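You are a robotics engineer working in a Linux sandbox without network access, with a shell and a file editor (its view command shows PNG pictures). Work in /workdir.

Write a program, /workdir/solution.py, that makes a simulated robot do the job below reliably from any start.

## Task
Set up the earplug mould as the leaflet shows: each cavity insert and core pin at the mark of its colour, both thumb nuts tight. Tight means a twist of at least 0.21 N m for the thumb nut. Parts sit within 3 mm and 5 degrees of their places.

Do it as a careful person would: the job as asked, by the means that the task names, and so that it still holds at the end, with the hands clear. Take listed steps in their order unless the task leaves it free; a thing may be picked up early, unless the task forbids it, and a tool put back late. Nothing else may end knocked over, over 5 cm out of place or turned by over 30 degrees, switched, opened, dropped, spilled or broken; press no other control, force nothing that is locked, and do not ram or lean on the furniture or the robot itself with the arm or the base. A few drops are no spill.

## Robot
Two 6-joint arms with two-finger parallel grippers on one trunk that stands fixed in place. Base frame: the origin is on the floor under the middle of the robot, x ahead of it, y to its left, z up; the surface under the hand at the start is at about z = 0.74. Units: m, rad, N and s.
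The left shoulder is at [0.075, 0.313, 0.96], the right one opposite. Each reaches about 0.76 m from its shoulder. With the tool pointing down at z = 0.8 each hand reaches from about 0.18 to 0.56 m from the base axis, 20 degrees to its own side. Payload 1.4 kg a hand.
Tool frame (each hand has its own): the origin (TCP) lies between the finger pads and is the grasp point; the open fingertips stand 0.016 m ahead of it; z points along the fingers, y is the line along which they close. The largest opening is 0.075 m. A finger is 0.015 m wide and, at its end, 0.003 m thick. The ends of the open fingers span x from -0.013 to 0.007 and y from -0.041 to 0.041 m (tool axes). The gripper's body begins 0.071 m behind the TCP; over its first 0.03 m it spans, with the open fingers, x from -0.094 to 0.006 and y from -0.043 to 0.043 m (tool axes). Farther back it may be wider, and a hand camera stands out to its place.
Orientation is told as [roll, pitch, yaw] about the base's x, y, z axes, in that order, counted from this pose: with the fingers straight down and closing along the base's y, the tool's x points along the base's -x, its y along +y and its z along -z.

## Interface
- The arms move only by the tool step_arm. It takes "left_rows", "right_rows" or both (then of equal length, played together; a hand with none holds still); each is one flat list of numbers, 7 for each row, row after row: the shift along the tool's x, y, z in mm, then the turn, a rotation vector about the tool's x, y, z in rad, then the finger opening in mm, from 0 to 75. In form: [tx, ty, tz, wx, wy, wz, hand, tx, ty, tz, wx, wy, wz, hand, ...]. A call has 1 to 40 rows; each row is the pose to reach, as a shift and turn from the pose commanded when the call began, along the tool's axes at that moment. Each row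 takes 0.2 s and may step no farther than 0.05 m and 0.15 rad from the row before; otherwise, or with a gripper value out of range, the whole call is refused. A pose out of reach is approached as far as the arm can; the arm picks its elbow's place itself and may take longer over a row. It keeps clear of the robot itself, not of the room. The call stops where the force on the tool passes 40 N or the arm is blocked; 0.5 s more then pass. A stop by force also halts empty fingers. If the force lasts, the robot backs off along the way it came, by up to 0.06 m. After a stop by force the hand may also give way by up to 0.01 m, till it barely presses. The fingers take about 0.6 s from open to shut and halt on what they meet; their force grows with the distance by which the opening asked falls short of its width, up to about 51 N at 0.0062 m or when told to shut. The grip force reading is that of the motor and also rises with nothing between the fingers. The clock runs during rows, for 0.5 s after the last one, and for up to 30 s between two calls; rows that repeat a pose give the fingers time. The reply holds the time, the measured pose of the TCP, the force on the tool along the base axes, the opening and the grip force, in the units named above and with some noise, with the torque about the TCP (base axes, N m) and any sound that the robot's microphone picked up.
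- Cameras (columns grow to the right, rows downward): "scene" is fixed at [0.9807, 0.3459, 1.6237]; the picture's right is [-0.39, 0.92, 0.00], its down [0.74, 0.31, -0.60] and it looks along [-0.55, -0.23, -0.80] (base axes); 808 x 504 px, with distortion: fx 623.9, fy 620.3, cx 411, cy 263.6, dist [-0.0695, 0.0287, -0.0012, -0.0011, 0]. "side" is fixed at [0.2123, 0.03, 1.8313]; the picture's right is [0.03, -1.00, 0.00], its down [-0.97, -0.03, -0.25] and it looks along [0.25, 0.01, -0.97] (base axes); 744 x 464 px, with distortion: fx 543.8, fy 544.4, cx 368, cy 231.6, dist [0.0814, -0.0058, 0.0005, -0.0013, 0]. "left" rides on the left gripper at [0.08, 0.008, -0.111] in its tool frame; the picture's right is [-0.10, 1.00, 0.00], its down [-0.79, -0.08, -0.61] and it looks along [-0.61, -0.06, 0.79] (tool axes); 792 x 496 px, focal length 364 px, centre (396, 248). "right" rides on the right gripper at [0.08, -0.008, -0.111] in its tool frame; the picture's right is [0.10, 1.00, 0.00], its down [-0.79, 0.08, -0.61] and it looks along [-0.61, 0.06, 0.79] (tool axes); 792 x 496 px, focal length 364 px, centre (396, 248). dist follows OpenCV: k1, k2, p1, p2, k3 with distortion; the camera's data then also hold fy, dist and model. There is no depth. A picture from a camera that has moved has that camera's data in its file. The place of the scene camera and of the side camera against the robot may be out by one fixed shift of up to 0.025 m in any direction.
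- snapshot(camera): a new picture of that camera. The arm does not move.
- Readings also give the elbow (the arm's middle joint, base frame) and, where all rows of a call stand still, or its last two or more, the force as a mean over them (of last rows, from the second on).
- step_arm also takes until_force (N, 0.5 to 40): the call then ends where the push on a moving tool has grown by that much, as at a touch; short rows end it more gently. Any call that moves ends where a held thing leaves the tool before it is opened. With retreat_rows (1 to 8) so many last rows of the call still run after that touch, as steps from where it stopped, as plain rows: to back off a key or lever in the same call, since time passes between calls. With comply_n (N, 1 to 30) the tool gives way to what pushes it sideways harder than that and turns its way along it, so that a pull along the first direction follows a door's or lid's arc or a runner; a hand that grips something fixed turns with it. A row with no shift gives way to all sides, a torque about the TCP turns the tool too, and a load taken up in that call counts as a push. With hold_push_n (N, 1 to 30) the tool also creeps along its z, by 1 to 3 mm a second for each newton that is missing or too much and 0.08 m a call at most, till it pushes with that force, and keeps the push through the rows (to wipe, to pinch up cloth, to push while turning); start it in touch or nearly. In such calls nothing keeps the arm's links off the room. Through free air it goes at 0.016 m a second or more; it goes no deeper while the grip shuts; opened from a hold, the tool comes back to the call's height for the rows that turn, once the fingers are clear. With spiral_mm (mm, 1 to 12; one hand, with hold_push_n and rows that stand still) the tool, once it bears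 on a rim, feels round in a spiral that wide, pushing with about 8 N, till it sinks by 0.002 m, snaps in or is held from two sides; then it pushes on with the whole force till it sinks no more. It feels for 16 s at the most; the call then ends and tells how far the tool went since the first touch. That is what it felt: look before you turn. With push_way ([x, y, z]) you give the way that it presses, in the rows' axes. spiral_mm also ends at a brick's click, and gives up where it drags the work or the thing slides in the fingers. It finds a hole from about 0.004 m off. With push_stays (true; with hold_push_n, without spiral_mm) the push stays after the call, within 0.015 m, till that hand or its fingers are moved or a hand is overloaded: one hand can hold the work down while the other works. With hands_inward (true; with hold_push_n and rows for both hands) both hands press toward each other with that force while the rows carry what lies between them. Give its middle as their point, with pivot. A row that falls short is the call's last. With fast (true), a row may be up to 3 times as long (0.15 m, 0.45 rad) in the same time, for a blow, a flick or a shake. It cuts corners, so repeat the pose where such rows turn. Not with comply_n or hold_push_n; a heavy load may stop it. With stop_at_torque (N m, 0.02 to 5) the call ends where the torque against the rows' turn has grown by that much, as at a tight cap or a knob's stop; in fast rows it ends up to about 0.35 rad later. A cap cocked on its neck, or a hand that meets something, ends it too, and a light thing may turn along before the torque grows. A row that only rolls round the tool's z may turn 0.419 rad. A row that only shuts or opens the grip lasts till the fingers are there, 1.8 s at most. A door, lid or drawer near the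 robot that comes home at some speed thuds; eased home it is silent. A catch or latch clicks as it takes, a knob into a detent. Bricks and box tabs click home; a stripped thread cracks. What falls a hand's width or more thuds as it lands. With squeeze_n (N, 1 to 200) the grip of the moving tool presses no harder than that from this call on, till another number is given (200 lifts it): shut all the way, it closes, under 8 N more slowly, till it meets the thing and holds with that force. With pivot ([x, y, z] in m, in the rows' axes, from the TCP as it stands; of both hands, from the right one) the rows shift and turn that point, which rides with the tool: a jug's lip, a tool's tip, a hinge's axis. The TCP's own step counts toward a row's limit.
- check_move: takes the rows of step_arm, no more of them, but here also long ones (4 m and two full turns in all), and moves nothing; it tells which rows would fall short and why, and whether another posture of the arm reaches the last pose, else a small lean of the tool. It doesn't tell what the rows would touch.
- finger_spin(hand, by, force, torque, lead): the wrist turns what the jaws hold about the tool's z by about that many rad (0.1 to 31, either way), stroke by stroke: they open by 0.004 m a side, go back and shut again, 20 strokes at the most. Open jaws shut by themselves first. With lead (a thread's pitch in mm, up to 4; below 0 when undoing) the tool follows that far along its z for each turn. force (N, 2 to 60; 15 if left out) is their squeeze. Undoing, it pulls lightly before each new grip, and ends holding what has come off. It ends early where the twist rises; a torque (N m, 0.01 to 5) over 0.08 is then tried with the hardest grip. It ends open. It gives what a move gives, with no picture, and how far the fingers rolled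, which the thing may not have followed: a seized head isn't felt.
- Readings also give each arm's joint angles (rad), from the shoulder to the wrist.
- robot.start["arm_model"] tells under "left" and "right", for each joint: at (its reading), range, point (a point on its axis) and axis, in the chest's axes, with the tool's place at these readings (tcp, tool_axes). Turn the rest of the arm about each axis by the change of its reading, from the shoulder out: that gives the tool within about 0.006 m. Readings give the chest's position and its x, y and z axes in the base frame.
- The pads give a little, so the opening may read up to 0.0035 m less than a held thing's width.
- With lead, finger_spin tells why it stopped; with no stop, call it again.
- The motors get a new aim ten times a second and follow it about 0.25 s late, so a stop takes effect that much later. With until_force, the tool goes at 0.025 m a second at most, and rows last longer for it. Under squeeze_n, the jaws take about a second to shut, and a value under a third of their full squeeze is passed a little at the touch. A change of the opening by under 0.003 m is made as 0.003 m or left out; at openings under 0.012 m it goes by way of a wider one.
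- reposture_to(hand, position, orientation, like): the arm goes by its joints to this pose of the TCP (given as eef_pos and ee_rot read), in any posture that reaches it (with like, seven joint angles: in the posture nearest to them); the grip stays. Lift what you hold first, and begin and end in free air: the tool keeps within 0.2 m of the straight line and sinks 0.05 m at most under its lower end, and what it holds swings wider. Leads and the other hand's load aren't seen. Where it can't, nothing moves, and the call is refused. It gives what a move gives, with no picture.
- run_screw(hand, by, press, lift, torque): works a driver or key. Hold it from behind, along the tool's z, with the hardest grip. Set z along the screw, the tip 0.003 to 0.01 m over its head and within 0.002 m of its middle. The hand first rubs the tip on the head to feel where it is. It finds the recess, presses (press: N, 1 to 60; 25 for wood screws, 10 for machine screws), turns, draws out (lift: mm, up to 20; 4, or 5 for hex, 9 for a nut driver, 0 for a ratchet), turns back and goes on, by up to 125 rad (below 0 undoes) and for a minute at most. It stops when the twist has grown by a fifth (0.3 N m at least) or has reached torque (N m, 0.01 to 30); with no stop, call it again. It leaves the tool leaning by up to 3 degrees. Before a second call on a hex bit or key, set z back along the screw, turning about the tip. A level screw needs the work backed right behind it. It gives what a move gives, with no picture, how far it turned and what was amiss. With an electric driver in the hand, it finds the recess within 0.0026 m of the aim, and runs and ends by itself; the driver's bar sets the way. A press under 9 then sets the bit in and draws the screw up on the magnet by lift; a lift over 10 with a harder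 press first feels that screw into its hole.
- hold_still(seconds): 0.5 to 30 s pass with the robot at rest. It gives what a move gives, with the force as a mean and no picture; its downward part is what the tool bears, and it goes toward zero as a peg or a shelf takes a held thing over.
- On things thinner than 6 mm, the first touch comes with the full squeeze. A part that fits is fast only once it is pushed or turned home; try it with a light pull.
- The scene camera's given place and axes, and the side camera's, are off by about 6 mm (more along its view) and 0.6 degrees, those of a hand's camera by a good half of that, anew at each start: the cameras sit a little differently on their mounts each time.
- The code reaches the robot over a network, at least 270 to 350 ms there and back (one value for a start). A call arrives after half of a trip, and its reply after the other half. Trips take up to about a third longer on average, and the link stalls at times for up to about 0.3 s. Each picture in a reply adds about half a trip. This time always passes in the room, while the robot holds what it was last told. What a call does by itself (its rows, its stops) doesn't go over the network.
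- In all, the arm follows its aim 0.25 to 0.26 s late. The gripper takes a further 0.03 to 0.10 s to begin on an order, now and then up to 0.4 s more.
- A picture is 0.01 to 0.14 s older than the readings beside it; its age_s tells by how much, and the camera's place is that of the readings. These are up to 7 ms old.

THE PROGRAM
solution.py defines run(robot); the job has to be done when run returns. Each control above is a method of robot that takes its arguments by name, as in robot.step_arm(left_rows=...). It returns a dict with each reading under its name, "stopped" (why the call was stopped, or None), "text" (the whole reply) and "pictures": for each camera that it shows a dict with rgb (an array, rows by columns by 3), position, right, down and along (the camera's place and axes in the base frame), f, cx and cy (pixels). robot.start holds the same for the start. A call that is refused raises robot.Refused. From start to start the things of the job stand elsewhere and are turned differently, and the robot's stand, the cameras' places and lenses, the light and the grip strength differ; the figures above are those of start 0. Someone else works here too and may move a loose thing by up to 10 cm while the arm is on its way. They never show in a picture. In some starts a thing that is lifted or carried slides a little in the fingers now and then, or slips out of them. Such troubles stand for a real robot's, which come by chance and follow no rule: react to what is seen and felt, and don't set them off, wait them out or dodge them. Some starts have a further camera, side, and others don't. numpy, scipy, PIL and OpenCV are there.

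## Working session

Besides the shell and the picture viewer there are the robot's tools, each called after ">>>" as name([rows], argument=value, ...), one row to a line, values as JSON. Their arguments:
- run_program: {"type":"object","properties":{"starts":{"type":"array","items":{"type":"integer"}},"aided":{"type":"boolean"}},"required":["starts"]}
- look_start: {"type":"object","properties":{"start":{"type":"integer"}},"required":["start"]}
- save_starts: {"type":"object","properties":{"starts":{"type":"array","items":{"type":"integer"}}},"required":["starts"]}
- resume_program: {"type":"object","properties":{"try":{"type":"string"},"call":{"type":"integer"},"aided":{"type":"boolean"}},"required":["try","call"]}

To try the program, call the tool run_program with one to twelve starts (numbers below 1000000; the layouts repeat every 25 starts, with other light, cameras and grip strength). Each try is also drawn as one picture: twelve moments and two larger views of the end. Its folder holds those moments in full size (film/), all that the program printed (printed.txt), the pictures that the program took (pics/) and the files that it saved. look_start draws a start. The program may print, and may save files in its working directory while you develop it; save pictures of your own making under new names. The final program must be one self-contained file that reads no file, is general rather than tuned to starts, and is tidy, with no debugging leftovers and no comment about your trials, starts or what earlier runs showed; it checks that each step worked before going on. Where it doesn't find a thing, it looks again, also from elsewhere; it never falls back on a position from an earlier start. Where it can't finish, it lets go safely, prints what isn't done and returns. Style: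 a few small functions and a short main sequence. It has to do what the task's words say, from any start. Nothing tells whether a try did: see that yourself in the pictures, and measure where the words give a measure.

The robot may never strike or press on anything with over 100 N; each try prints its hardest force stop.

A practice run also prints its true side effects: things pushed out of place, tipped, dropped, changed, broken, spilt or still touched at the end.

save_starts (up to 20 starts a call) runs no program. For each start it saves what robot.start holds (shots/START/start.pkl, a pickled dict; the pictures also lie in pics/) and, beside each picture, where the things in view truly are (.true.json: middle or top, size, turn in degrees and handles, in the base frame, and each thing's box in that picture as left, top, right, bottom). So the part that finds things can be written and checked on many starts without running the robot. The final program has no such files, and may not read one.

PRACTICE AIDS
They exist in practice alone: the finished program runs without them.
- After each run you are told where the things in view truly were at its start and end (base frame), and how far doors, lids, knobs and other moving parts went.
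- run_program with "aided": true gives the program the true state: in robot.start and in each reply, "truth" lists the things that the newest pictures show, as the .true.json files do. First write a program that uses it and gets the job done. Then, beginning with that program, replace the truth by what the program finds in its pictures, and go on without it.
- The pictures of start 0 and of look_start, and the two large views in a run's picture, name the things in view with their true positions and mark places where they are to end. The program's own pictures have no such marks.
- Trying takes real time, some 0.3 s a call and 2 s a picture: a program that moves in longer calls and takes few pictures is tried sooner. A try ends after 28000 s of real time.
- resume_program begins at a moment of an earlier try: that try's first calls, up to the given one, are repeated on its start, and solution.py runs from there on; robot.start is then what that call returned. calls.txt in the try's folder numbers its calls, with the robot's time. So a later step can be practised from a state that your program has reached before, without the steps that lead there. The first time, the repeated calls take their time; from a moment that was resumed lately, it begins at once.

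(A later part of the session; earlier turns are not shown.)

```bash
cd /workdir; cat src/a_geometry.py src/b_shapes.py src/c_vision.py
```

```text
import copy
import itertools
from contextlib import suppress
from functools import partial

import cv2
import numpy as np
from scipy.optimize import least_squares
from scipy.spatial.transform import Rotation

MM = 0.001
DEG = np.pi / 180
X, Y, Z = np.eye(3)
DOWN = np.diag([-1.0, 1.0, -1.0])
inv = np.linalg.inv
norm = np.linalg.norm


# ---------------------------------------------------------------- geometry

def rot(vector):
    return cv2.Rodrigues(np.array(vector, float))[0]


def rotvec(R):
    return Rotation.from_matrix(R).as_rotvec()


def pose(R=np.eye(3), p=(0, 0, 0)):
    T = np.eye(4)
    T[:3, :3], T[:3, 3] = R, p
    return T


def apply(T, points):
    return np.asarray(points) @ T[:3, :3].T + T[:3, 3]


def nudged(T, step):
    """T shifted by step[:3] and turned about its own origin by step[3:]."""
    return pose(rot(step[3:]) @ T[:3, :3], T[:3, 3] + step[:3])


def shifted(T, shift):
    return pose(T[:3, :3], T[:3, 3] + shift)


def offset(T, origin):
    """The step that nudges origin to T."""
    return np.r_[T[:3, 3] - origin[:3, 3], rotvec(T[:3, :3] @ origin[:3, :3].T)]


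def unit(vector):
    return vector / np.maximum(norm(vector, axis=-1, keepdims=True), 1e-12)


def heading(vector):
    return np.arctan2(vector[1], vector[0])


def level(yaw):
    return np.array([np.cos(yaw), np.sin(yaw), 0.0])


def wrap(angle):
    return (angle + np.pi) % (2 * np.pi) - np.pi


def angle_between(a, b):
    return np.arctan2(norm(np.cross(a, b)), np.dot(a, b))


def swing(a, b):
    """The shortest turn that takes direction a to direction b."""
    return rot(unit(np.cross(a, b) + 1e-9 * Y) * angle_between(a, b))


def facing(yaw, lean=0.0, roll=0.0):
    """Tool axes: fingers down, leant forward by lean, the whole turned by yaw."""
    return rot(yaw * Z) @ rot(-lean * Y) @ rot(roll * X) @ DOWN


# ---------------------------------------------------------------- shapes of the things

TABLE = 0.74
COLOURS = ("green", "blue", "red", "purple")
HUES = {"red": (-16, 10), "orange": (10, 29), "brass": (29, 66), "green": (100, 160),
        "blue": (200, 242), "purple": (250, 300)}
ROW = dict(zip(COLOURS, np.array([-48, -16, 16, 48]) * MM))


def line(a, b, count):
    """Edge points as rows of place and direction; the inside lies to their left."""
    a, b = np.array(a, float), np.array(b, float)
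    t = np.linspace(0, 1, count + 2)[1:-1, None]
    return np.c_[(a + t * (b - a)) * MM, np.tile(unit(b - a), (count, 1))]


def rectangle(x, y, width, depth, counts, z=0.0):
    corners = [(x + i * width / 2, y + j * depth / 2, z) for i, j in ((-1, -1), (1, -1), (1, 1), (-1, 1))]
    return np.vstack([line(corners[i], corners[(i + 1) % 4], counts[i % 2]) for i in range(4)])


def circle(x, y, radius, count, z=0.0):
    a = np.arange(count) * 2 * np.pi / count
    return np.c_[np.c_[x + radius * np.cos(a), y + radius * np.sin(a), z + 0 * a] * MM, -np.sin(a), np.cos(a), 0 * a]


def turned(profile, x=0.0, y=0.0, count=48):
    """Points on a round body, from its (height, radius) profile."""
    return np.vstack([circle(x, y, radius, count, z)[:, :3] for z, radius in profile])


def box(low, high):
    return np.array(list(itertools.product(*zip(low, high)))) * MM


class Part:
    """A part's shape: body holds points on its hull, and tints holds points inside each of its colours."""

    def lowest(self, T):
        return apply(T, self.body)[:, 2].min()

    def sunk(self, depth):
        return self


class Plate(Part):
    """A flat part with four colour marks; its origin is the middle of its top face."""

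    def __init__(self, name, size, mark_y, mark_depth, holes):
        self.name, self.width, self.middle, self.posts = name, size[1] * MM, np.zeros(3), []
        self.body = box((-size[0] / 2, -size[1] / 2, -size[2]), (size[0] / 2, size[1] / 2, 0))
        self.marks = {c: np.array([ROW[c], mark_y * MM, 0]) for c in COLOURS}
        self.tints = {c: turned([(0, 2)], *self.marks[c][:2] / MM, 6) for c in COLOURS}
        self.groups = [(c, rectangle(ROW[c] / MM, mark_y, 24, mark_depth, (8, 5), 0.25)) for c in COLOURS]
        self.groups += [("hole", circle(x, y, r, 24 if r > 8 else 14)) for x, y, r in holes]
        self.groups += [("rim", rectangle(0, 0, size[0], size[1], (24, 8)))]

    def bearing(self, x, y, top, radius, rings=()):
        """This plate with an upright cylinder on it, whose top shows rings of these radii."""
        plate = copy.copy(self)
        plate.posts = self.posts + [np.array([x, y, top, radius]) * MM]
        plate.groups = self.groups + [("edge", circle(x, y, r, 24 if r > 8 else 14, top)) for r in rings]
        return plate

    def edges(self, eye):
        """The edges that no post hides from eye, with their kinds."""
        edges = np.vstack([points for _, points in self.groups])
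        kinds = np.array([kind for kind, points in self.groups for _ in points])
        for *centre, top, radius in self.posts:
            rise = top - edges[:, 2:3]
            run = (eye[:2] - edges[:, :2]) * rise / np.maximum(eye[2] - edges[:, 2:3], MM)
            share = np.sum((centre - edges[:, :2]) * run, axis=1) / (np.sum(run ** 2, axis=1) + 1e-12)
            nearest = edges[:, :2] + run * np.clip(share, 0, 1)[:, None]
            free = (rise[:, 0] < 0.5 * MM) | (norm(nearest - centre, axis=1) > radius + MM)
            edges, kinds = edges[free], kinds[free]
        return edges, kinds


TIP = 0.016
STUDS = [np.array([x, 4, 0]) * MM for x in (-88, 88)]
LID_SEAT = np.array([0, 4, 26]) * MM
BOLSTER = Plate("bolster", (210, 68, 26), -25, 14, [(ROW[c] / MM, -2, 12.25) for c in COLOURS])
LID = Plate("lid", (200, 56, 10), -21.5, 9,
            [(ROW[c] / MM, -6, 4.25) for c in COLOURS] + [(0, 17, 4.25), (-88, 0, 5.25), (88, 0, 5.25)])
SEATED_LID = LID
for stud_x in (-88, 88):
    BOLSTER = BOLSTER.bearing(stud_x, 4, 40.2, 5, [3.1]).bearing(stud_x, 4, 16.1, 10.2, [10.2])
    SEATED_LID = SEATED_LID.bearing(stud_x, 0, 14.2, 4, [3.1])

# A finger in tool axes, with y counted outward from its pad: its outline and its bulk.
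FINGER_OUTLINE = [((-22.5, 0, -5), (-5.2, 0, 15.6), 14), ((-5.2, 0, 15.6), (3.5, 0, 15.7), 8),
                  ((5, 3.6, 16), (8, 6.1, -12), 16)]
FINGER_BULK = [np.array([(-5, 0, 16), (4, 0, 16), (5, 3.6, 16), (8, 6.1, -12), (8, 0, -12), (-28, 0, -12)]) * MM,
               np.array([(8, 6.1, -12), (8, 0, -12), (-28, 0, -12), (-60, 0, -60), (13, 0, -60), (13, 32, -60)]) * MM]


class Round(Part):
    """A round part; its origin is the middle of its foot and its z runs up its axis.

    In mm: profile lists (height, radius) from the foot up, and from the height tint on it is coloured;
    bores lists (height, radius) of the holes in its ends, and pinch is the height at which the fingers take it.
    A part that cannot stand by itself comes in a holder that is sleeve deep.
    """

    def __init__(self, name, colour, profile, pinch, bores=(), tint=0.0, sleeve=0.0):
        self.name, self.colour, self.profile = name, colour, np.array(profile, float)
        self.height, self.width = profile[-1][0] * MM, 2 * self.profile[:, 1].max() * MM
        self.pinch, self.sleeve, self.tint, self.floor = Z * pinch * MM, sleeve * MM, (tint - 0.1) * MM, -1
        self.body = turned(profile, count=16)
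        self.patch = turned([(z, r) for z, r in profile if z >= tint])
        self.tints = {colour: turned([(profile[-1][0], 0.88 * profile[-1][1])], count=16)}
        self.top_rings = [r for z, r in (profile[-1], *bores) if z]
        slopes = np.arctan2(*np.diff(self.profile, axis=0).T)
        rings = [*self.profile[np.r_[True, np.abs(np.diff(slopes)) > 0.7, True]], *bores]
        self.rings = np.vstack([circle(0, 0, r, int(12 + 2 * r), z) for z, r in rings])

    @property
    def middle(self):
        return self.patch.mean(axis=0)

    def sunk(self, depth):
        """This part with its foot out of sight in a hole."""
        part = copy.copy(self)
        part.floor, part.patch = depth, np.maximum(self.patch, [-1, -1, depth])
        return part

    def loose(self, T):
        """This part as it shows when it waits at pose T."""
        return self.sunk(self.sleeve) if self.sleeve and T[2, 2] > 0.9 else self

    def edges(self, eye):
        """The rings and flanks that can be seen from eye, with their kinds."""
        edges = [self.rings]
        for (z0, r0), (z1, r1) in zip(self.profile, self.profile[1:]):
            if z1 - z0 > 3:
                reach = (r0 + (r1 - r0) / (z1 - z0) * (eye[2] / MM - z0)) * MM / norm(eye[:2])
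                for side in (-1, 1) * int(abs(reach) < 1):
                    out = level(heading(eye) + side * np.arccos(reach))
                    edges.append(line(out * r0 + Z * z0, out * r1 + Z * z1, int((z1 - z0) / 2)))
        edges = np.vstack(edges)
        rays = edges[:, None, :3] / MM + unit(eye - edges[:, None, :3]) * np.geomspace(0.6, 45, 25)[:, None]
        radius = np.interp(rays[..., 2], *self.profile.T, left=0, right=0)
        free = np.all(norm(rays[..., :2], axis=2) > radius - 0.05, axis=1) & (edges[:, 2] > self.floor)
        return edges[free], np.where(edges[free, 2] > self.tint, "edge", "rim")


INSERTS = {c: Round(c + " insert", c, [(0, 10), (2, 12), (27.3, 12), (28, 11.45)], pinch=21, bores=[(28, bore)])
           for c, bore in zip(COLOURS, (4.85, 5.45, 6.1, 6.7))}
PIN = [(0, 1), (2.2, 2.15), (13, 2.15), (13, 3.95), (22, 3.95), (22, 8), (34, 8), (36, 6.8)]
PINS = {c: Round(c + " pin", c, PIN, pinch=30.5, tint=22, sleeve=21.5) for c in COLOURS}
NUT = Round("thumb nut", "brass", [(0, 9), (5.7, 9), (5.7, 13.65), (16, 13.3)], pinch=11.5,
            bores=[(0, 4.95), (16, 4.45)])
NOZZLE = Round("nozzle", "orange", [(0, 2.85), (1.6, 3.8), (8.8, 3.8), (8.8, 6.8), (16.8, 9.9), (29, 10)],
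               pinch=22, sleeve=9.5)
# The ways in which a round part may rest: upside down, upright, leaning or lying.
UPSIDE_DOWN = rot(np.pi * Y)
STANCES = [np.eye(3)] + [rot(yaw * DEG * Z) @ rot(tilt * DEG * Y)
                         for tilt in (17, 52, 72, 90) for yaw in range(0, 360, 30)]


# ---------------------------------------------------------------- pictures

class Picture:
    """A white-balanced picture of a hand camera, with the camera's pose."""

    def __init__(self, data, camera):
        rgb = data["rgb"].astype(np.float32)
        grey = rgb.mean(axis=2)
        bright = (grey > np.median(grey)) & (rgb.max(axis=2) < 250)
        self.rgb = rgb / np.median(rgb[bright], axis=0)
        self.hsv = cv2.cvtColor(cv2.GaussianBlur(self.rgb, (0, 0), 0.7), cv2.COLOR_RGB2HSV)
        self.f, self.centre = data["f"], np.array([data["cx"], data["cy"]]) - 0.5
        self.camera, self.masks = camera, {}
        self.hidden = np.zeros(grey.shape, np.uint8)

    def mask(self, colour):
        if colour not in self.masks:
            hue, saturation, value = cv2.split(self.hsv)
            low, high = HUES[colour]
            least = 0.42 if colour in ("brass", "orange") else 0.25
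            inside = ((hue - low) % 360 < high - low) & (saturation > least) & (saturation * value > 0.035)
            self.masks[colour] = inside.astype(np.float32)
        return self.masks[colour]

    def blobs(self, colour, least=12):
        """The pixels of each patch of a colour."""
        mask = cv2.morphologyEx(self.mask(colour).astype(np.uint8), cv2.MORPH_OPEN, np.ones((2, 2)))
        count, labels, stats, _ = cv2.connectedComponentsWithStats(mask)
        return [np.argwhere(labels[y:y + h, x:x + w] == i)[:, ::-1] + [x - 0.5, y - 0.5]
                for i, (x, y, w, h, area) in enumerate(stats) if i and area >= least]

    def spots(self):
        """About where the coloured things are that stand on the bench."""
        return [self.on_level(blob.mean(axis=0), TABLE + 0.026) for c in HUES for blob in self.blobs(c, 40)]

    def project(self, points):
        q = (points - self.camera[:3, 3]) @ self.camera[:3, :3]
        return self.f * q[..., :2] / np.maximum(q[..., 2:], 0.01) + self.centre

    def ray(self, pixel):
        return unit(self.camera[:3, :3] @ np.r_[(pixel - self.centre) / self.f, 1])

    def on_level(self, pixel, z):
        ray = self.ray(pixel)
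        return self.camera[:3, 3] + ray * (z - self.camera[2, 3]) / min(ray[2], -0.05)

    def covered(self, solids):
        """What the hand and these convex solids hide."""
        hidden = self.hidden.copy()
        for solid in solids:
            hull = cv2.convexHull(np.round(self.project(solid)).astype(np.int32))
            cv2.fillConvexPoly(hidden, hull, 1)
            cv2.polylines(hidden, [hull], True, 1, 4)
        return hidden

    def hide(self, solids):
        self.hidden = self.covered(solids)

    def without(self, solids):
        """This picture with some solids hidden."""
        picture = copy.copy(self)
        picture.hide(solids)
        return picture

    def shows(self, pixels, hidden):
        size = np.array(hidden.shape[::-1])
        inside = np.all((pixels > 3) & (pixels < size - 4), axis=-1)
        cells = np.clip(np.round(pixels).astype(int), 0, size - 1)
        return inside & (hidden[cells[..., 1], cells[..., 0]] == 0)

    def tinted(self, part, T):
        """The share of a part's colours that the picture shows, were the part at pose T."""
        shown = []
        for colour, points in part.tints.items():
            pixels = self.project(apply(T, points))
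            column, row = np.round(pixels[self.shows(pixels, self.hidden)]).astype(int).T
            shown += list(self.mask(colour)[row, column])
        return sum(shown) / max(len(shown), 4)

    def find_edges(self, pixels, outward, kinds, reach):
        """How far outward each expected edge truly lies, and whether it was found."""
        steps = np.arange(-reach - 2, reach + 2.1, 0.5)
        grid = pixels[:, None] + steps[:, None] * outward[:, None]
        along = (outward[:, ::-1] * [1, -1])[:, None]

        def scan(image):
            return sum(cv2.remap(image, (grid + k * along).astype(np.float32), None, cv2.INTER_LINEAR,
                                 borderMode=cv2.BORDER_REPLICATE) for k in (-0.8, 0, 0.8)) / 3

        colour = scan(self.rgb)
        change = colour[:, 5:-3] - colour[:, 3:-5]
        strength = norm(change, axis=2)
        score = strength / np.sqrt(norm(colour[:, 4:-4], axis=2) + 0.1)
        for kind in set(kinds):
            rows = kinds == kind
            if kind in HUES:
                inside = scan(self.mask(kind))[rows]
                score[rows] *= np.clip(inside[:, :-8] - inside[:, 8:], 0, 1) ** 2
            elif kind == "hole":
                score[rows] *= change[rows].sum(axis=2) > 0
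        score[:, 1:-1] *= (strength[:, 1:-1] >= strength[:, :-2]) & (strength[:, 1:-1] >= strength[:, 2:])
        score *= 1 - 0.5 * (steps[4:-4] / reach) ** 2
        best = score[:, 1:-1].argmax(axis=1) + 1
        rows = np.arange(len(best))
        a, b, c = (strength[rows, best + k] for k in (-1, 0, 1))
        peak = np.clip((a - c) / np.minimum(a - 2 * b + c, -1e-9), -1, 1)
        return steps[4:-4][best] + 0.25 * peak, score[rows, best] > 0.025


class Fit:
    """A thing's pose, moved from a guess until its edges lie on those of a picture.

    edges(T) gives the edge points and their kinds at pose T; trust is the information
    matrix of the guess, and sharpness that of the picture alone.
    """

    def __init__(self, picture, guess, trust, edges, hidden, reaches=(8, 5, 3, 2, 2), start=None):
        self.T = guess if start is None else start
        for reach in reaches:
            points, directions, self.kinds = edges(self.T)
            pixels = picture.project(points)
            outward = unit(picture.project(points + 1e-4 * directions) - pixels)[:, ::-1] * [-1, 1]
            self.visible = picture.shows(pixels, hidden)
            shift, found = picture.find_edges(pixels, outward, self.kinds, reach)
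            used = (found & self.visible) * np.where(self.kinds == "rim", 0.3, 1.0)
            self.seen = pixels + shift[:, None] * outward
            own = apply(inv(self.T), points)
            for width in (reach / 2, reach / 4, reach / 5):
                points = apply(self.T, own)
                pixels = picture.project(points)
                miss = np.sum((self.seen - pixels) * outward, axis=1)
                slope = np.stack([np.sum((picture.project(points + 1e-5 * e) - pixels) * outward, axis=1)
                                  for e in np.eye(3)], axis=1) / 1e-5
                J = np.c_[slope, np.cross(points - self.T[:3, 3], slope)]
                weighted = J.T * used / (1 + (miss / width) ** 2) / 0.7 ** 2
                self.sharpness = weighted @ J
                pull = weighted @ miss - trust @ offset(self.T, guess)
                self.T = nudged(self.T, np.linalg.solve(self.sharpness + trust, pull))
        self.miss = np.where(found & self.visible, miss, 9)
        self.agrees = np.abs(self.miss) < 0.9
        self.trust = inv(inv(trust + self.sharpness / 4) + inv(trusted(0.6 * MM, 0.4 * DEG)))

    def share(self, kinds=None):
        """The share of the visible edge points that the picture bears out."""
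        rows = self.kinds != "rim" if kinds is None else np.isin(self.kinds, kinds)
        return self.agrees[rows].sum() / max(self.visible[rows].sum(), 8)


def trusted(shift, turn, R=np.eye(3)):
    """The information matrix of a pose known to these spreads (m and rad) along and about the axes R."""
    axes = np.kron(np.eye(2), R)
    return axes @ np.diag(np.r_[np.ones(3) * shift, np.ones(3) * turn] ** -2.0) @ axes.T


def fit_edges(picture, thing, guess, trust, reaches=(8, 5, 3, 2, 2), start=None):
    """Fit a plate or a round part by its edges."""
    def edges(T):
        rows, kinds = thing.edges(apply(inv(T), picture.camera[:3, 3]))
        return apply(T, rows[:, :3]), rows[:, 3:] @ T[:3, :3].T, kinds

    return Fit(picture, guess, trust, edges, picture.hidden, reaches, start)


def on_bench(point):
    return 0.1 < point[0] < 0.69 and abs(point[1]) < 0.7 and -0.025 < point[2] - TABLE < 0.09


def plate_guesses(picture, plate, z):
    """Level poses at which a plate's marks would lie on patches of their colours."""
    spots = {c: [picture.on_level(b.mean(axis=0), z) for b in picture.blobs(c)] for c in COLOURS}
    guesses = []
    for first, second in itertools.combinations(COLOURS, 2):
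        for a, b in itertools.product(spots[first], spots[second]):
            scale = norm(b - a) / (ROW[second] - ROW[first])
            if 0.75 < scale < 1.3 and on_bench(a):
                expected = {c: a + unit(b - a) * scale * (ROW[c] - ROW[first]) for c in COLOURS}
                votes = sum(any(norm(s - expected[c]) < 6 * MM for s in spots[c]) for c in COLOURS)
                R = rot(heading(b - a) * Z)
                eye = picture.camera[:3, 3]
                guesses.append((votes, pose(R, eye + (a - eye) / scale - R @ plate.marks[first])))
    distinct = []
    for _, T in sorted(guesses, key=lambda g: -g[0]):
        if all(norm(T[:3, 3] - other[:3, 3]) > 12 * MM for other in distinct):
            distinct.append(T)
    return [T @ pose(p=-Y * aside * MM) for aside in (0, 8, 16, 24) for T in distinct[:5]]


def find_plate(picture, plate, z, expected=None):
    """The best fit of a plate in the picture, or None; it lies no farther than a hand's length from expected."""
    trust, best = trusted(0.02, 4 * DEG), None
    guesses = plate_guesses(picture, plate, z)
    if expected is not None:
        guesses = [T for T in [expected] + guesses if norm(offset(T, expected)[:2]) < 0.16]
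    for guess in guesses:
        fit = fit_edges(picture, plate, guess, trust)
        fit = fit_edges(picture, plate, fit.T, trust, (3, 2, 2))
        sound = (fit.share(COLOURS) > 0.68 and fit.share(["hole", "edge"]) > 0.55 and fit.agrees.sum() > 60
                 and abs(fit.T[2, 3] - z) < 0.045 and angle_between(fit.T[:3, 2], Z) < 14 * DEG)
        if sound and (best is None or fit.agrees.sum() > best.agrees.sum()):
            best = fit
        if best and best.share() > 0.8:
            break
    return best


def finger_solids(gap):
    return [(bulk + Y * gap / 2) * [1, side, 1] for bulk in FINGER_BULK for side in (-1, 1)]


def fit_fingers(picture, tool, gap):
    """Where the fingers truly are before the camera."""
    outline = np.vstack([line(*edge) for edge in FINGER_OUTLINE]) + np.r_[Y * gap / 2, 0, 0, 0]
    both = np.vstack([outline * [1, 1, 1, -1, -1, -1], outline * [1, -1, 1, 1, -1, 1]])

    def edges(T):
        return apply(T, both[:, :3]), both[:, 3:] @ T[:3, :3].T, np.full(len(both), "hole")

    return Fit(picture, tool, trusted(5 * MM, 1e-4), edges, np.zeros_like(picture.hidden), (24, 16, 10, 5, 3, 2))


def fit_patch(picture, part, guess, trust, reaches=(8, 5, 3)):
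    """A rough fit of a round part by the outline of its colour."""
    def edges(T):
        points = apply(T, part.patch)
        pixels = picture.project(points)
        ring = cv2.convexHull(pixels.astype(np.float32), clockwise=True, returnPoints=False)[:, 0]
        ring = np.r_[ring, ring[0]]
        run = np.r_[0, np.cumsum(norm(np.diff(pixels[ring], axis=0), axis=1))]
        at = (np.arange(40) + 0.5) / 40 * run[-1]

        def outline(where):
            return np.stack([np.interp(where, run, points[ring, k], period=run[-1]) for k in range(3)], axis=1)

        return outline(at), unit(outline(at + 1) - outline(at - 1)), np.full(len(at), part.colour)

    return Fit(picture, guess, trust, edges, picture.hidden, reaches)


def fit_round(picture, part, guess, trust):
    return fit_edges(picture, part, guess, trust, (3, 2, 2), fit_patch(picture, part, guess, trust).T)


def overlap(picture, part, T, outline):
    """How well a part's colour at pose T covers an outline, from 0 to 1."""
    hull = cv2.convexHull(picture.project(apply(T, part.patch)).astype(np.float32))
    common = cv2.intersectConvexConvex(outline, hull)[0]
    return common / (cv2.contourArea(outline) + cv2.contourArea(hull) - common)


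def resting(picture, part, outline, R, z):
    """The pose, turned by R and resting at height z, that puts a part's colour behind an outline."""
    T = pose(R, Z * (z - part.lowest(pose(R))))
    middle = apply(T, part.middle)
    centre = (outline[:, 0].min(axis=0) + outline[:, 0].max(axis=0)) / 2
    return shifted(T, picture.on_level(centre, middle[2]) - middle)


def by_sight(picture, T, depth, turn):
    """The trust in a pose that is known along the line of sight to within depth, and less well across it."""
    return trusted([3 * MM, 3 * MM, depth], turn, swing(Z, unit(T[:3, 3] - picture.camera[:3, 3])))


def fit_resting(picture, part, outline, T):
    """A round part's pose from a rough guess, with the share and the number of its edge points that are seen."""
    shown, turn = part.loose(T), 0.3 * DEG if abs(T[2, 2]) > 0.99 else 7 * DEG
    for _ in range(2):
        fit = fit_round(picture, shown, T, trusted(np.array([8, 8, 3]) * MM, turn))
        T = fit.T
    sound = fit.share() > 0.62 and overlap(picture, shown, T, outline) > 0.65
    if T[2, 2] > np.cos((13 if part.sleeve else 7) * DEG):
        T = pose(p=apply(T, part.middle) - part.middle)
    return T, sound * (fit.share() + fit.share(["edge", "rim"])) / 2, fit.agrees.sum()


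def find_rounds(picture, part, likely, levels):
    """The poses of such parts, the surest first; likely is their expected stance.

    They rest on one of the levels, each given by its height and a test of its extent.
    """
    found = []
    for blob in picture.blobs(part.colour, 60):
        if not picture.shows(blob, picture.hidden).all():
            continue
        outline, fits = cv2.convexHull(blob.astype(np.float32)), []
        for stances, count, credit in ([likely], 2, 0.1), ([UPSIDE_DOWN], 2, 0.0), (STANCES, 10, 0.0):
            guesses = [(resting(picture, part.loose(R), outline, R, z), spans) for R in stances for z, spans in levels]
            guesses = [(overlap(picture, part.loose(T), T, outline), T) for T, spans in guesses if spans(T[:3, 3])]
            for cover, guess in sorted(guesses, key=lambda guess: -guess[0])[:count]:
                if cover > 0.55:
                    T, share, points = fit_resting(picture, part, outline, guess)
                    fits.append((share + credit + 0.004 * points, share + credit, T))
        merit, score, T = max(fits, key=lambda fit: fit[0], default=(0, 0, None))
        log("   blob", len(blob), round(score, 2), T is not None and np.r_[T[:3, 3] * 1000, T[:3, 2]])
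        if score > 0.8:
            found.append((merit, T))
    return [T for _, T in sorted(found, key=lambda fit: -fit[0])]
```

```bash
cd /workdir; cat src/d_arm.py src/e_mould.py src/f_tow.py
```

```text
# ---------------------------------------------------------------- arms

JOINTS = [0, 1, 3, 4, 5, 6]
STIFFNESS = np.array([80, 80, 80, 10, 10, 10.0])  # N m per rad
PLAY = np.array([3.2, 1.0, 0.7, 0.7, 1.8, 0.8]) * 1e-3
LAG = np.array([[-12, -29, -21, -14, -16, -14], [12, 21, 15, 14, 16, 14]]) * 1e-3  # friction, down and up
MARGIN = np.array([0.1, 0.1, 0.3, 0.08, 0.2, 0.08])
WRIST = np.array([0, 0, 0, 1, 1, 1])
OPEN = 0.075
CLEAR = 0.865
JOINT_PACE = np.array([0.07, 0.08, 0.08, 0.12, 0.12, 0.13])
ROW_WEIGHT = np.array([1, 1, 1, 0.2, 0.2, 0.2])
# How the arm differs from its model: joint offsets, joint sag, the tool's shift and turn, and the height.
ERRORS = np.r_[np.zeros(6), 0, 0.03, 0, 0.1, 0.1, 0, np.zeros(7)]
DOUBT = np.r_[0.01, 0.02, 0.02, 0.04, 0.03, 0.05, 0, 0.02, 0.04, 0.1, 0.1, 0, [1.5 * MM] * 3, [0.4 * DEG] * 3, 4 * MM]


class Arm:
    """One arm: its kinematics as the camera corrects them, and moves that allow for friction."""

    def __init__(self, robot, side):
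        self.robot, self.side, self.sign = robot, side, 1 if side == "left" else -1
        model, chest = robot.start["arm_model"][side], np.array(robot.start["chest position"])
        self.zero = np.array(model["at"])[JOINTS]
        self.low, self.high = np.array(model["range"])[JOINTS].T
        self.points = np.array(model["point"])[JOINTS] + chest
        self.axes = unit(np.array(model["axis"])[JOINTS])
        axes = Rotation.from_matrix(np.array(model["tool_axes"]).T).as_matrix()
        self.tool = pose(axes, model["tcp"] + chest)
        self.errors, self.sights = ERRORS.copy(), []
        self.held, self.grasp, self.watched, self.stray = None, None, None, np.zeros(3)
        self.q, self.gap, self.lag, self.load = self.zero.copy(), OPEN, LAG.copy(), 0.0
        self.take(robot.start)
        self.command = self.chain(self.zero)[0]
        self.mount = inv(self.command) @ camera_pose(robot.start["pictures"][side])

    def chain(self, q):
        """The tool's pose by the nominal model, with each joint's point and axis."""
        T, points, axes = np.eye(4), [], []
        for point, axis, turn in zip(self.points, self.axes, q - self.zero):
            points.append(apply(T, point))
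            axes.append(T[:3, :3] @ axis)
            R = rot(axis * turn)
            T = T @ pose(R, point - R @ point)
        return T @ self.tool, np.array(points), np.array(axes)

    def jacobian(self, q, at=None):
        T, points, axes = self.chain(q)
        return np.c_[np.cross(axes, (T[:3, 3] if at is None else at) - points), axes].T

    def levers(self, q):
        return -self.jacobian(q, apply(self.chain(q)[0], (-0.044, 0, -0.11)))[2]

    def place(self, q):
        """The tool's true pose at these joint angles."""
        e = self.errors
        T = self.chain(q + e[:6] + e[6:12] * self.levers(q))[0] @ pose(rot(e[15:18]), e[12:15])
        return shifted(T, e[18] * Z)

    @property
    def T(self):
        return self.place(self.q)

    def solve(self, T, q=None, loose=False):
        """Joint angles that put the tool at T, or None; loose gives up the turn for the place."""
        low, high = self.low + MARGIN, self.high - MARGIN
        if q is None:
            q = self.zero * [0, 1, 1, 1, 1, 0]
            q[0] = self.axes[0, 2] * self.bearing(T[:3, 3])
        weight = ROW_WEIGHT ** (2 if loose else 1)
        for _ in range(25):
            miss = offset(T, self.place(q)) * weight
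            if norm(miss) < 5e-5:
                return q
            J = self.jacobian(q) * weight[:, None]
            step = np.linalg.solve(J.T @ J + 2e-5 * np.eye(6), J.T @ miss)
            J[:, (q <= low) & (step < 0) | (q >= high) & (step > 0)] = 0
            step = np.linalg.solve(J.T @ J + 2e-5 * np.eye(6), J.T @ miss)
            q = np.clip(q + step / max(1, np.abs(step).max() / 0.5), low, high)
            if np.abs(step).max() < 1e-5:
                break
        return q if loose else None

    def bearing(self, point):
        """The heading from the shoulder to a point."""
        return heading(point - self.points[0])

    def reaches(self, T, rise=0.0):
        """Whether the tool can be at T, and higher by rise, with the hand clear of the robot's base."""
        hand = apply(T, [self.mount[:3, 3], (-0.094, 0, -0.085), (0, 0, 0)])
        if np.any((hand[:, 0] < 0.205) & (hand[:, 2] < 0.9)):
            return False
        q = self.solve(T)
        return q is not None and self.solve(shifted(T, Z * rise), q) is not None

    def take(self, reply):
        """Take over the readings of a reply."""
        self.reply = reply
        q = np.array(reply[self.side + "_joint angles"])[JOINTS]
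        read = pose(Rotation.from_euler("xyz", reply[self.side + "_ee_rot"]).as_matrix() @ DOWN,
                    reply[self.side + "_eef_pos"])
        weight = np.array([4, 4, 4, 1, 1, 1]) / 4e-4
        J = self.jacobian(q) * weight[:, None]
        q += np.linalg.solve(J.T @ J + np.eye(6) / 5e-4 ** 2, J.T @ (offset(read, self.chain(q)[0]) * weight))
        self.q = np.clip(self.q, q - PLAY, q + PLAY)
        self.opening = reply[self.side + "_finger_gap"]

    def send(self, aims):
        """Play rows of joint aims."""
        poses = [self.command]
        for aim in aims:
            T = self.chain(np.clip(aim, self.low + 0.01, self.high - 0.01))[0]
            last, step = poses[-1], offset(T, poses[-1])
            count = int(max(norm(step[:3]) / 0.045, norm(step[3:]) / 0.14)) + 1
            poses += [nudged(last, step * (i + 1) / count) for i in range(count)]
        for first in range(1, len(poses), 40):
            part = poses[first:first + 40]
            rows = [inv(self.command) @ T for T in part]
            flat = [float(v) for D in rows for v in (*D[:3, 3] / MM, *rotvec(D[:3, :3]), self.gap / MM)]
            self.take(self.robot.step_arm(**{self.side + "_rows": flat}))
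            self.command = part[-1]
            trouble = self.reply["stopped"]
            if trouble:
                self.command = self.chain(self.q)[0]
            elif "out of reach" in self.reply["text"]:
                trouble = "fell short"
            elif self.has_lost():
                trouble = "lost its load"
            if trouble:
                log("STOP", trouble, self.opening, self.T[:3, 3], [k + str(v) for k, v in self.reply.items() if "reach" in k or "sound" in k])
                raise Mishap(f"the {self.side} arm {trouble}")

    def has_lost(self):
        return self.held is not None and self.opening < self.held.width - 7 * MM

    def recover(self):
        """After a mishap: ease off, open unless a part is carried, rise, and set a command that is known exactly."""
        with suppress(Mishap):
            self.relax()
        if self.held is None or self.has_lost():
            self.held, self.load = None, 0.0
            self.grip(max(self.gap, min(self.opening + 0.008, OPEN)))
        with suppress(Mishap):
            self.follow(self.climb(self.q, CLEAR), free=False)
        command = self.chain(np.clip(self.q, self.low + MARGIN, self.high - MARGIN))[0]
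        turn = Rotation.from_matrix(command[:3, :3] @ DOWN).as_euler("xyz")
        with suppress(self.robot.Refused):
            self.take(self.robot.reposture_to(hand=self.side, position=command[:3, 3].tolist(),
                                              orientation=turn.tolist(), like=self.reply[self.side + "_joint angles"]))
            self.command = command

    def aims(self, path, force=(0, 0, 0)):
        """The aims that draw the joints along a path against friction, with a force to spare."""
        aims, at, way = [], self.q.copy(), np.zeros(6)
        for q in path:
            moves = np.abs(q - at) > 1.5e-3
            way, at = np.where(moves, np.sign(q - at), way), np.where(moves, q, at)
            lag = np.where(way > 0, self.lag[1], np.where(way < 0, self.lag[0], self.lag.mean(axis=0)))
            aims.append(q + lag + (force + self.load * Z) @ self.jacobian(q)[:3] / STIFFNESS)
        return aims, way

    def path(self, T, pace, start=None):
        """Joint angles along the straight way to T, pace metres to a row; None if out of reach."""
        q = self.q if start is None else start
        origin = self.place(q)
        step = offset(T, origin)
        count = int(max(norm(step[:3]), norm(step[3:]) * 0.2) / pace) + 1
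        path = []
        for i in range(count):
            q = self.solve(nudged(origin, step * (i + 1) / count), q)
            if q is None:
                return None
            path.append(q)
        return path

    def follow(self, path, force=(0, 0, 0), free=True, rest=3):
        aims, way = self.aims(path, force)
        before = self.q
        self.send(aims + aims[-1:] * rest)
        if free:
            for j in np.flatnonzero(way * (path[-1] - before) > 4e-3):
                self.lag[int(way[j] > 0), j] += 0.2 * np.clip(path[-1][j] - self.q[j], -0.008, 0.008)

    def move(self, T, pace=0.008, **options):
        path = self.path(T, pace)
        if path is None:
            raise Mishap("a pose is out of reach")
        self.follow(path, **options)

    def raised(self, q, z):
        at = self.place(q)
        return q if at[2, 3] >= z else self.solve(shifted(at, Z * (z - at[2, 3])), q, loose=True)

    def climb(self, q, floor):
        """Joint angles along the way straight up to a height."""
        return [self.raised(q, z) for z in np.arange(floor, self.place(q)[2, 3], -0.015)[::-1]] or [q]

    def travel(self, T, floor=CLEAR):
        """Go up to a clear height, across by the joints, and down to T or as near to it as the arm gets."""
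        goal = self.solve(T)
        goal = self.solve(T, loose=True) if goal is None else goal
        up, down = self.climb(self.q, floor), self.climb(goal, floor)[::-1]
        count = int(np.max(np.abs(down[0] - up[-1]) / JOINT_PACE)) + 1
        across = [self.raised(q, floor) for q in np.linspace(up[-1], down[0], count + 1)[1:]]
        self.follow(up + across + down + [goal], free=False)

    def settle(self, T, within=0.7 * MM, tries=4):
        for _ in range(tries):
            self.move(T)
            if norm(offset(T, self.T) * ROW_WEIGHT / [1, 1, 2, 4, 4, 4]) < within:
                break

    def trim(self, T, point, span=0.0):
        """Flick the wrist until the shoulder alone would lower a point of the tool to where it is at T.

        The wrist sticks and slips in finer steps than the big joints; span is the lever on which the yaw counts.
        """
        extra, last = np.zeros(6), np.zeros(6)
        for count in range(12):
            at = apply(self.T, point)
            J = self.jacobian(self.q, at)[[0, 1, 2, 5]] * [0, 1, 0, 1, 1, 1] * [[1], [1], [1], [span]]
            step = np.linalg.pinv(J) @ np.r_[apply(T, point) - at, offset(T, self.T)[5] * span] * WRIST
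            miss = np.abs(step) * norm(J, axis=0)
            if norm(miss) < (0.2 + 0.03 * count) * MM:
                break
            way = np.sign(step) * (miss > 0.15 * MM)
            extra += np.where(way * last > 0, 3.5e-3, 0) - np.where(way * last < 0, 3e-3, 0)
            last = np.where(way, way, last)
            rest = self.resting() + step * np.abs(way)
            self.send([rest + way * (0.6 * np.ptp(self.lag, axis=0) + extra + 0.4 * np.abs(step)), rest, rest])
        log("   trim", count, miss[3:] * 1000)

    def dip(self, depth):
        """Lower the tool by the shoulder alone, so that the other joints stay as they are."""
        turn = -depth / self.jacobian(self.q)[2, 1] * np.eye(6)[1]
        self.follow([self.q + turn * share for share in np.linspace(0.2, 1, 5)], free=False)

    def bear(self, T, forces):
        """Strain toward T, with one of these forces to spare in each row."""
        path = [self.solve(T, self.q, loose=True)]
        self.send([self.aims(path, force)[0][0] for force in forces])

    def grip(self, gap, squeeze=200):
        self.gap = gap
        self.take(self.robot.step_arm(**{self.side + "_rows": [0, 0, 0, 0, 0, 0, gap / MM] * 3}, squeeze_n=squeeze))

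    def pinch(self, part, squeeze=200):
        """Shut the fingers on a part, and make sure by their opening that they have it."""
        gap = self.gap
        self.grip(0, squeeze)
        log("  gripped", self.opening)
        if not -4 * MM < self.opening - part.width < MM:
            self.grip(max(gap, min(part.width + 0.01, OPEN)))
            raise Mishap(f"the fingers missed the {part.name}")

    def let_go(self, gap, rise):
        self.relax()
        self.grip(gap)
        self.held, self.load = None, 0.0
        self.move(shifted(self.T, Z * rise), 0.005)

    def look(self):
        picture = Picture(self.robot.snapshot(camera=self.side)["pictures"][self.side], self.T @ self.mount)
        picture.hidden = picture.covered([apply(self.T, solid) for solid in finger_solids(self.opening)])
        return picture

    def find_fingers(self):
        """Correct the camera's place on the hand by the fingers in its picture."""
        fit = fit_fingers(self.look(), self.T, self.opening)
        if fit.share() > 0.8:
            self.mount = inv(fit.T) @ self.T @ self.mount
        return fit.share() > 0.8

    def resting(self):
        return self.aims([self.q])[0][0]

    def relax(self):
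        """Stop pressing on whatever the tool touches."""
        self.send([self.resting()] * 3)

    def park(self):
        self.travel(pose(facing(0), (0.27, 0.4 * self.sign, 0.95)))

    def learn(self, fit, plate, z):
        """Correct the kinematics by all sights so far of plates that lie level and still; gives the plate's pose."""
        seen = inv(self.T) @ fit.T
        blur = max(1, (norm(seen[:3, 3] - self.mount[:3, 3]) / 0.22) ** 2) * (0.85 / fit.share()) ** 2
        self.sights.append((self.q, seen, z, blur, self.watched is plate))
        self.watched = plate

        def misfit(change):
            self.errors = ERRORS + change * DOUBT
            misses, before = [change], None
            for q, seen, z, blur, same in self.sights:
                T = self.place(q) @ seen
                misses.append(np.r_[(T[2, 3] - z) / (0.8 * MM), T[:2, 2] / (0.3 * DEG)] / blur)
                if same:
                    misses.append(offset(T, before[0])[[0, 1, 5]] / [MM, MM, 0.35 * DEG] / np.hypot(blur, before[1]))
                before = T, blur
            return np.concatenate(misses)

        start = (self.errors - ERRORS) / np.maximum(DOUBT, 1e-9)
        change = least_squares(misfit, start, loss="soft_l1", f_scale=2, xtol=1e-2, max_nfev=15).x
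        self.errors = ERRORS + change * DOUBT
        log("   learn", len(self.sights), round(blur, 1), misfit(change)[-6:], self.errors[:6] * 1000)
        return self.T @ seen


class Mishap(Exception):
    """A step that has gone wrong."""


def camera_pose(data):
    axes = Rotation.from_matrix(np.array([data["right"], data["down"], data["along"]]).T)
    return pose(axes.as_matrix(), data["position"])


# ---------------------------------------------------------------- the mould and the search for things

VIEWS = [(0.36, 0.25, 5), (0.43, 0.22, 20), (0.38, 0.08, 5), (0.34, 0.44, 5), (0.24, 0.25, 5), (0.24, 0.05, 5),
         (0.43, 0.38, 20), (0.43, 0.06, 20)]
BOLSTER_TOP = TABLE + 0.026


def views(arm):
    """Pictures of the arm's side of the bench from one place after another; a new search takes new places."""
    for x, y, lean in VIEWS:
        T = pointing(arm, np.array([x, y * arm.sign, 0.95]) + arm.stray, lean)
        if T is not None:
            arm.travel(T)
            yield arm.look()
    arm.stray = 0.035 * level(heading(arm.stray) + 2.4) - 0.02 * Z


def pointing(arm, point, least_lean, distance=0.0, turn=0.0, rise=0.0):
    """The most upright tool pose in easy reach whose fingertips point at a point from a distance, or None."""
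    outward = arm.bearing(point)
    for lean, yaw in itertools.product(range(least_lean, 50, 5), (outward + turn, outward + turn / 2)):
        R = facing(yaw, lean * DEG)
        T = pose(R, point - R[:, 2] * (TIP + distance))
        if arm.reaches(shifted(T, 0.015 * level(outward)), rise) and arm.reaches(T):
            return T
    return None


class Mould:
    """The bolster with what has been put on it; T is the pose of its uppermost plate, and z is its height."""

    def __init__(self):
        self.T, self.trust, self.plate, self.z = None, None, BOLSTER, BOLSTER_TOP
        self.fitted, self.around = [], []

    def add(self, part, place):
        self.fitted.append((part, place))
        self.plate = self.plate.bearing(*place[:2] / MM, (place[2] + part.height) / MM, part.width / 2 / MM,
                                        part.top_rings)

    def cover(self):
        self.T, self.plate, self.z = self.T @ pose(p=LID_SEAT), SEATED_LID, self.z + LID_SEAT[2]

    def lies_under(self, point):
        return np.all(np.abs(apply(inv(self.T), point)[:2]) < (0.12, 0.05))

    def posts(self):
        """Upright cylinders (x, y, top, radius) that cover the mould."""
        body = [(x, y, 0, 0.017) for x in np.linspace(-0.09, 0.09, 13) for y in (-0.019, 0.017)]
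        return [np.r_[apply(self.T, post[:3]), post[3]] for post in body + self.plate.posts]

    def levelled(self, T):
        return pose(rot(heading(T[:3, 0]) * Z), [*T[:2, 3], self.z])

    def see(self, arm, picture):
        """Find the mould in a picture; the arm learns from the sight."""
        fit = find_plate(picture, self.plate, self.z, self.T)
        if fit is None or not on_bench(fit.T[:3, 3]):
            return False
        T = arm.learn(fit, self.plate, self.z)
        picture.camera = arm.T @ arm.mount
        trust = trusted(np.array([3, 3, 0.7]) * MM, np.array([0.2, 0.2, 2]) * DEG)
        fit = fit_edges(picture, self.plate, self.levelled(T), trust, (3, 2, 2))
        self.T, self.trust = fit.T, fit.trust
        return True

    def track(self, picture):
        """Follow the mould in a picture that shows only a little of it."""
        anchor = trusted(np.array([1, 1, 2 * MM]), np.array([0.7 * DEG, 0.7 * DEG, 1]))
        guess = nudged(self.T, np.linalg.solve(self.trust + anchor, anchor @ offset(self.levelled(self.T), self.T)))
        for reaches in (4, 3, 2, 2), (10, 6, 4, 2, 2):
            fit = fit_edges(picture, self.plate, guess, self.trust + anchor, reaches)
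            log("   track", (offset(fit.T, self.T) * U6), round(fit.share(), 2), fit.agrees.sum())
            if fit.share() > 0.5 and fit.agrees.sum() > 20:
                self.T, self.trust = fit.T, fit.trust
                return True
        return False

    def visit(self, arm, distance, turn=0.0, place=(0, 0, 0)):
        """Look at a place of the mould from a distance; True if the mould is seen."""
        T = pointing(arm, apply(self.T, place), 10, distance, turn)
        if T is None:
            return False
        arm.travel(T)
        return self.see(arm, look_holding(arm) if arm.held else arm.look())

    def overview(self, arm):
        """Look at the mould, and search for it if it is not where it was."""
        if not (any(self.visit(arm, *view) for view in ((0.11, 0), (0.12, 0.6), (0.12, -0.6), (0.18, 0)))
                or any(self.see(arm, picture) for picture in views(arm))):
            raise Mishap("the mould is not to be seen")


def make_way(arms, arm):
    """Park the other arm."""
    for other in arms:
        if other is not arm and other.T[1, 3] * other.sign < 0.37:
            other.park()


def calibrate(arms, mould):
    """Learn the first arm's errors from its fingers and from the bolster, seen from several sides."""
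    arm, fingers = arms[0], False
    make_way(arms, arm)
    arm.sights, arm.watched = [], None
    for _ in views(arm):
        fingers = fingers or arm.find_fingers()
        if fingers and mould.see(arm, arm.look()):
            break
    else:
        raise Mishap("the bolster is not to be seen")
    if sum(mould.visit(arm, *view) for view in ((0.18, 0), (0.13, 0.7), (0.13, -0.7), (0.11, 0))) < 2:
        raise Mishap("the bolster is hard to see")
    mould.around += [spot for spot in next(views(arm)).spots() if not mould.lies_under(spot)]


# ---------------------------------------------------------------- drawing the bolster within reach

FRONT, ASIDE = 0.3, -0.06  # where on the bench both arms get at all of the mould
TRAIL = 0.18  # the bolster pivots so far behind the stud that is pulled
COLLAR = 0.005


def stretch(arms, T):
    """How far the arms must stretch to a bolster at T, as a share of what they can do with upright tools."""
    def farthest(arm, points):
        return norm((apply(T, points) - arm.points[0])[:, :2], axis=1).max()

    return max(farthest(arms[0], [X * x for x in ROW.values()]) / 0.54, farthest(arms[1], STUDS) / 0.462)


def trail(T, stud, goal):
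    """The poses that the bolster passes as one stud is pulled straight to a goal."""
    start = apply(T, stud)
    pivot, poses = start - np.sign(stud[0]) * T[:3, 0] * TRAIL, []
    for place in np.linspace(start, [*goal, start[2]], int(norm(goal - start[:2]) / 0.008) + 2):
        pivot = place + unit(pivot - place) * TRAIL
        R = rot(heading((place - pivot) * stud[0]) * Z)
        poses.append(pose(R, place - R @ stud))
    return poses


def free_lane(mould):
    """Where the widest lane runs between the things to either side of the bolster."""
    edges = [y for x, y, _ in mould.around if FRONT < x < 0.62] + [-1, 1]
    edges = np.sort(np.clip(edges, mould.T[1, 3] - 0.25, mould.T[1, 3] + 0.25))
    widest = np.diff(edges).argmax()
    return edges[widest:widest + 2].mean()


def next_tow(T, lane):
    """The stud to pull and its goal; the bolster is brought out and turned in stages, to keep it off the trays."""
    near, far = sorted(STUDS, key=lambda stud: apply(T, stud)[0])
    front, back = apply(T, near), apply(T, far)
    angle = heading(back - front)
    side = 1 if angle > -8 * DEG else -1
    if front[0] > FRONT + 0.04:
        return near, np.array([FRONT - 0.01, np.clip(front[1], lane - 0.05, lane + 0.05)])
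    if abs(angle) < 48 * DEG:
        if side * (lane - front[1]) < 0.06:
            return near, np.array([FRONT - 0.01, lane - side * 0.09])
        return far, (front + norm(back - front) * level(side * 80 * DEG))[:2]
    way = np.sign(ASIDE - T[1, 3])
    return max(STUDS, key=lambda stud: way * apply(T, stud)[1]), np.array([FRONT, ASIDE + way * 0.088])


def on_collar(T, stud, turn, lean):
    """The tool pose that holds a stud's collar, turned against the bolster by turn."""
    R = facing(heading(T[:3, 0]) + turn, lean * DEG)
    return pose(R, apply(T, stud) + Z * COLLAR - R[:, 2] * TIP)


def plan_tow(arms, poses, stud):
    start = apply(poses[0], stud)
    arms = sorted(arms, key=lambda arm: norm(start - arm.points[0]))
    for lean, arm, aside in itertools.product(range(5, 45, 5), arms, (0, 25, -25, 50, -50, 75, -75)):
        outward = unit((start - arm.points[0]) * [1, 1, 0])
        turn = heading(outward) + aside * DEG - heading(poses[0][:3, 0])
        tools = [on_collar(T, stud, turn, lean) for T in [poses[-1], *poses[::4]]]
        if all(arm.reaches(shifted(T, 0.02 * outward), 0.06) and arm.reaches(T) for T in tools):
            return arm, turn, lean
    raise Mishap("the bolster is out of reach")


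def pull(arm, mould, tools):
    """Draw the bolster through these tool poses with as much force as it needs, taking some of its weight."""
    force, grasp = 6 * unit((tools[-1] - tools[0])[:3, 3]), inv(arm.T) @ mould.T
    stages = [tools[first:first + 4] for first in range(1, len(tools), 4)]
    for index, stage in enumerate(stages + [tools[-1:]] * 6):
        arm.follow([arm.solve(T, arm.q, loose=True) for T in stage], force + 7 * Z, free=False, rest=1)
        mould.T = mould.levelled(arm.T @ grasp)
        behind = (stage[-1] - arm.T)[:3, 3] * [1, 1, 0]
        force = force + 130 * behind
        log("  tow", force, behind * 1000, (stage[-1] - arm.T)[2, 3] * 1000)
        if norm(behind) > 0.06 or norm(force) > 25 or (index >= len(stages) - 1 and behind @ unit(force) < 0.012):
            break


def tow(arms, mould, stud, goal):
    """Pull the bolster, which the second arm has just seen, over the bench by the collar of one stud."""
    arm, turn, lean = plan_tow(arms, trail(mould.T, stud, goal), stud)
    if arm is not arms[1]:
        make_way(arms, arm)
        mould.overview(arm)
    planned = mould.T
    arm.gap = 0.042
    arm.travel(shifted(on_collar(mould.T, stud, turn, lean), Z * 0.055))
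    if mould.track(arm.look()) and norm(offset(mould.T, planned)[:3]) < 0.01:
        tools = [on_collar(T, stud, turn, lean) for T in trail(mould.T, stud, goal)]
        arm.settle(tools[0], 1.5 * MM)
        arm.grip(0)
        log('collar', arm.opening)
        if abs(arm.opening - 0.02) < 0.004:
            for watcher in arms:
                watcher.watched = None
            pull(arm, mould, tools)
        arm.let_go(0.042, 0.05)


def bring_near(arms, mould):
    lane = free_lane(mould)
    log("lane", lane)
    for _ in range(8):
        make_way(arms, arms[1])
        mould.overview(arms[1])
        if stretch(arms, mould.T) < 1:
            return
        tow(arms, mould, *next_tow(mould.T, lane))
    raise Mishap("the bolster could not be drawn within reach")
```

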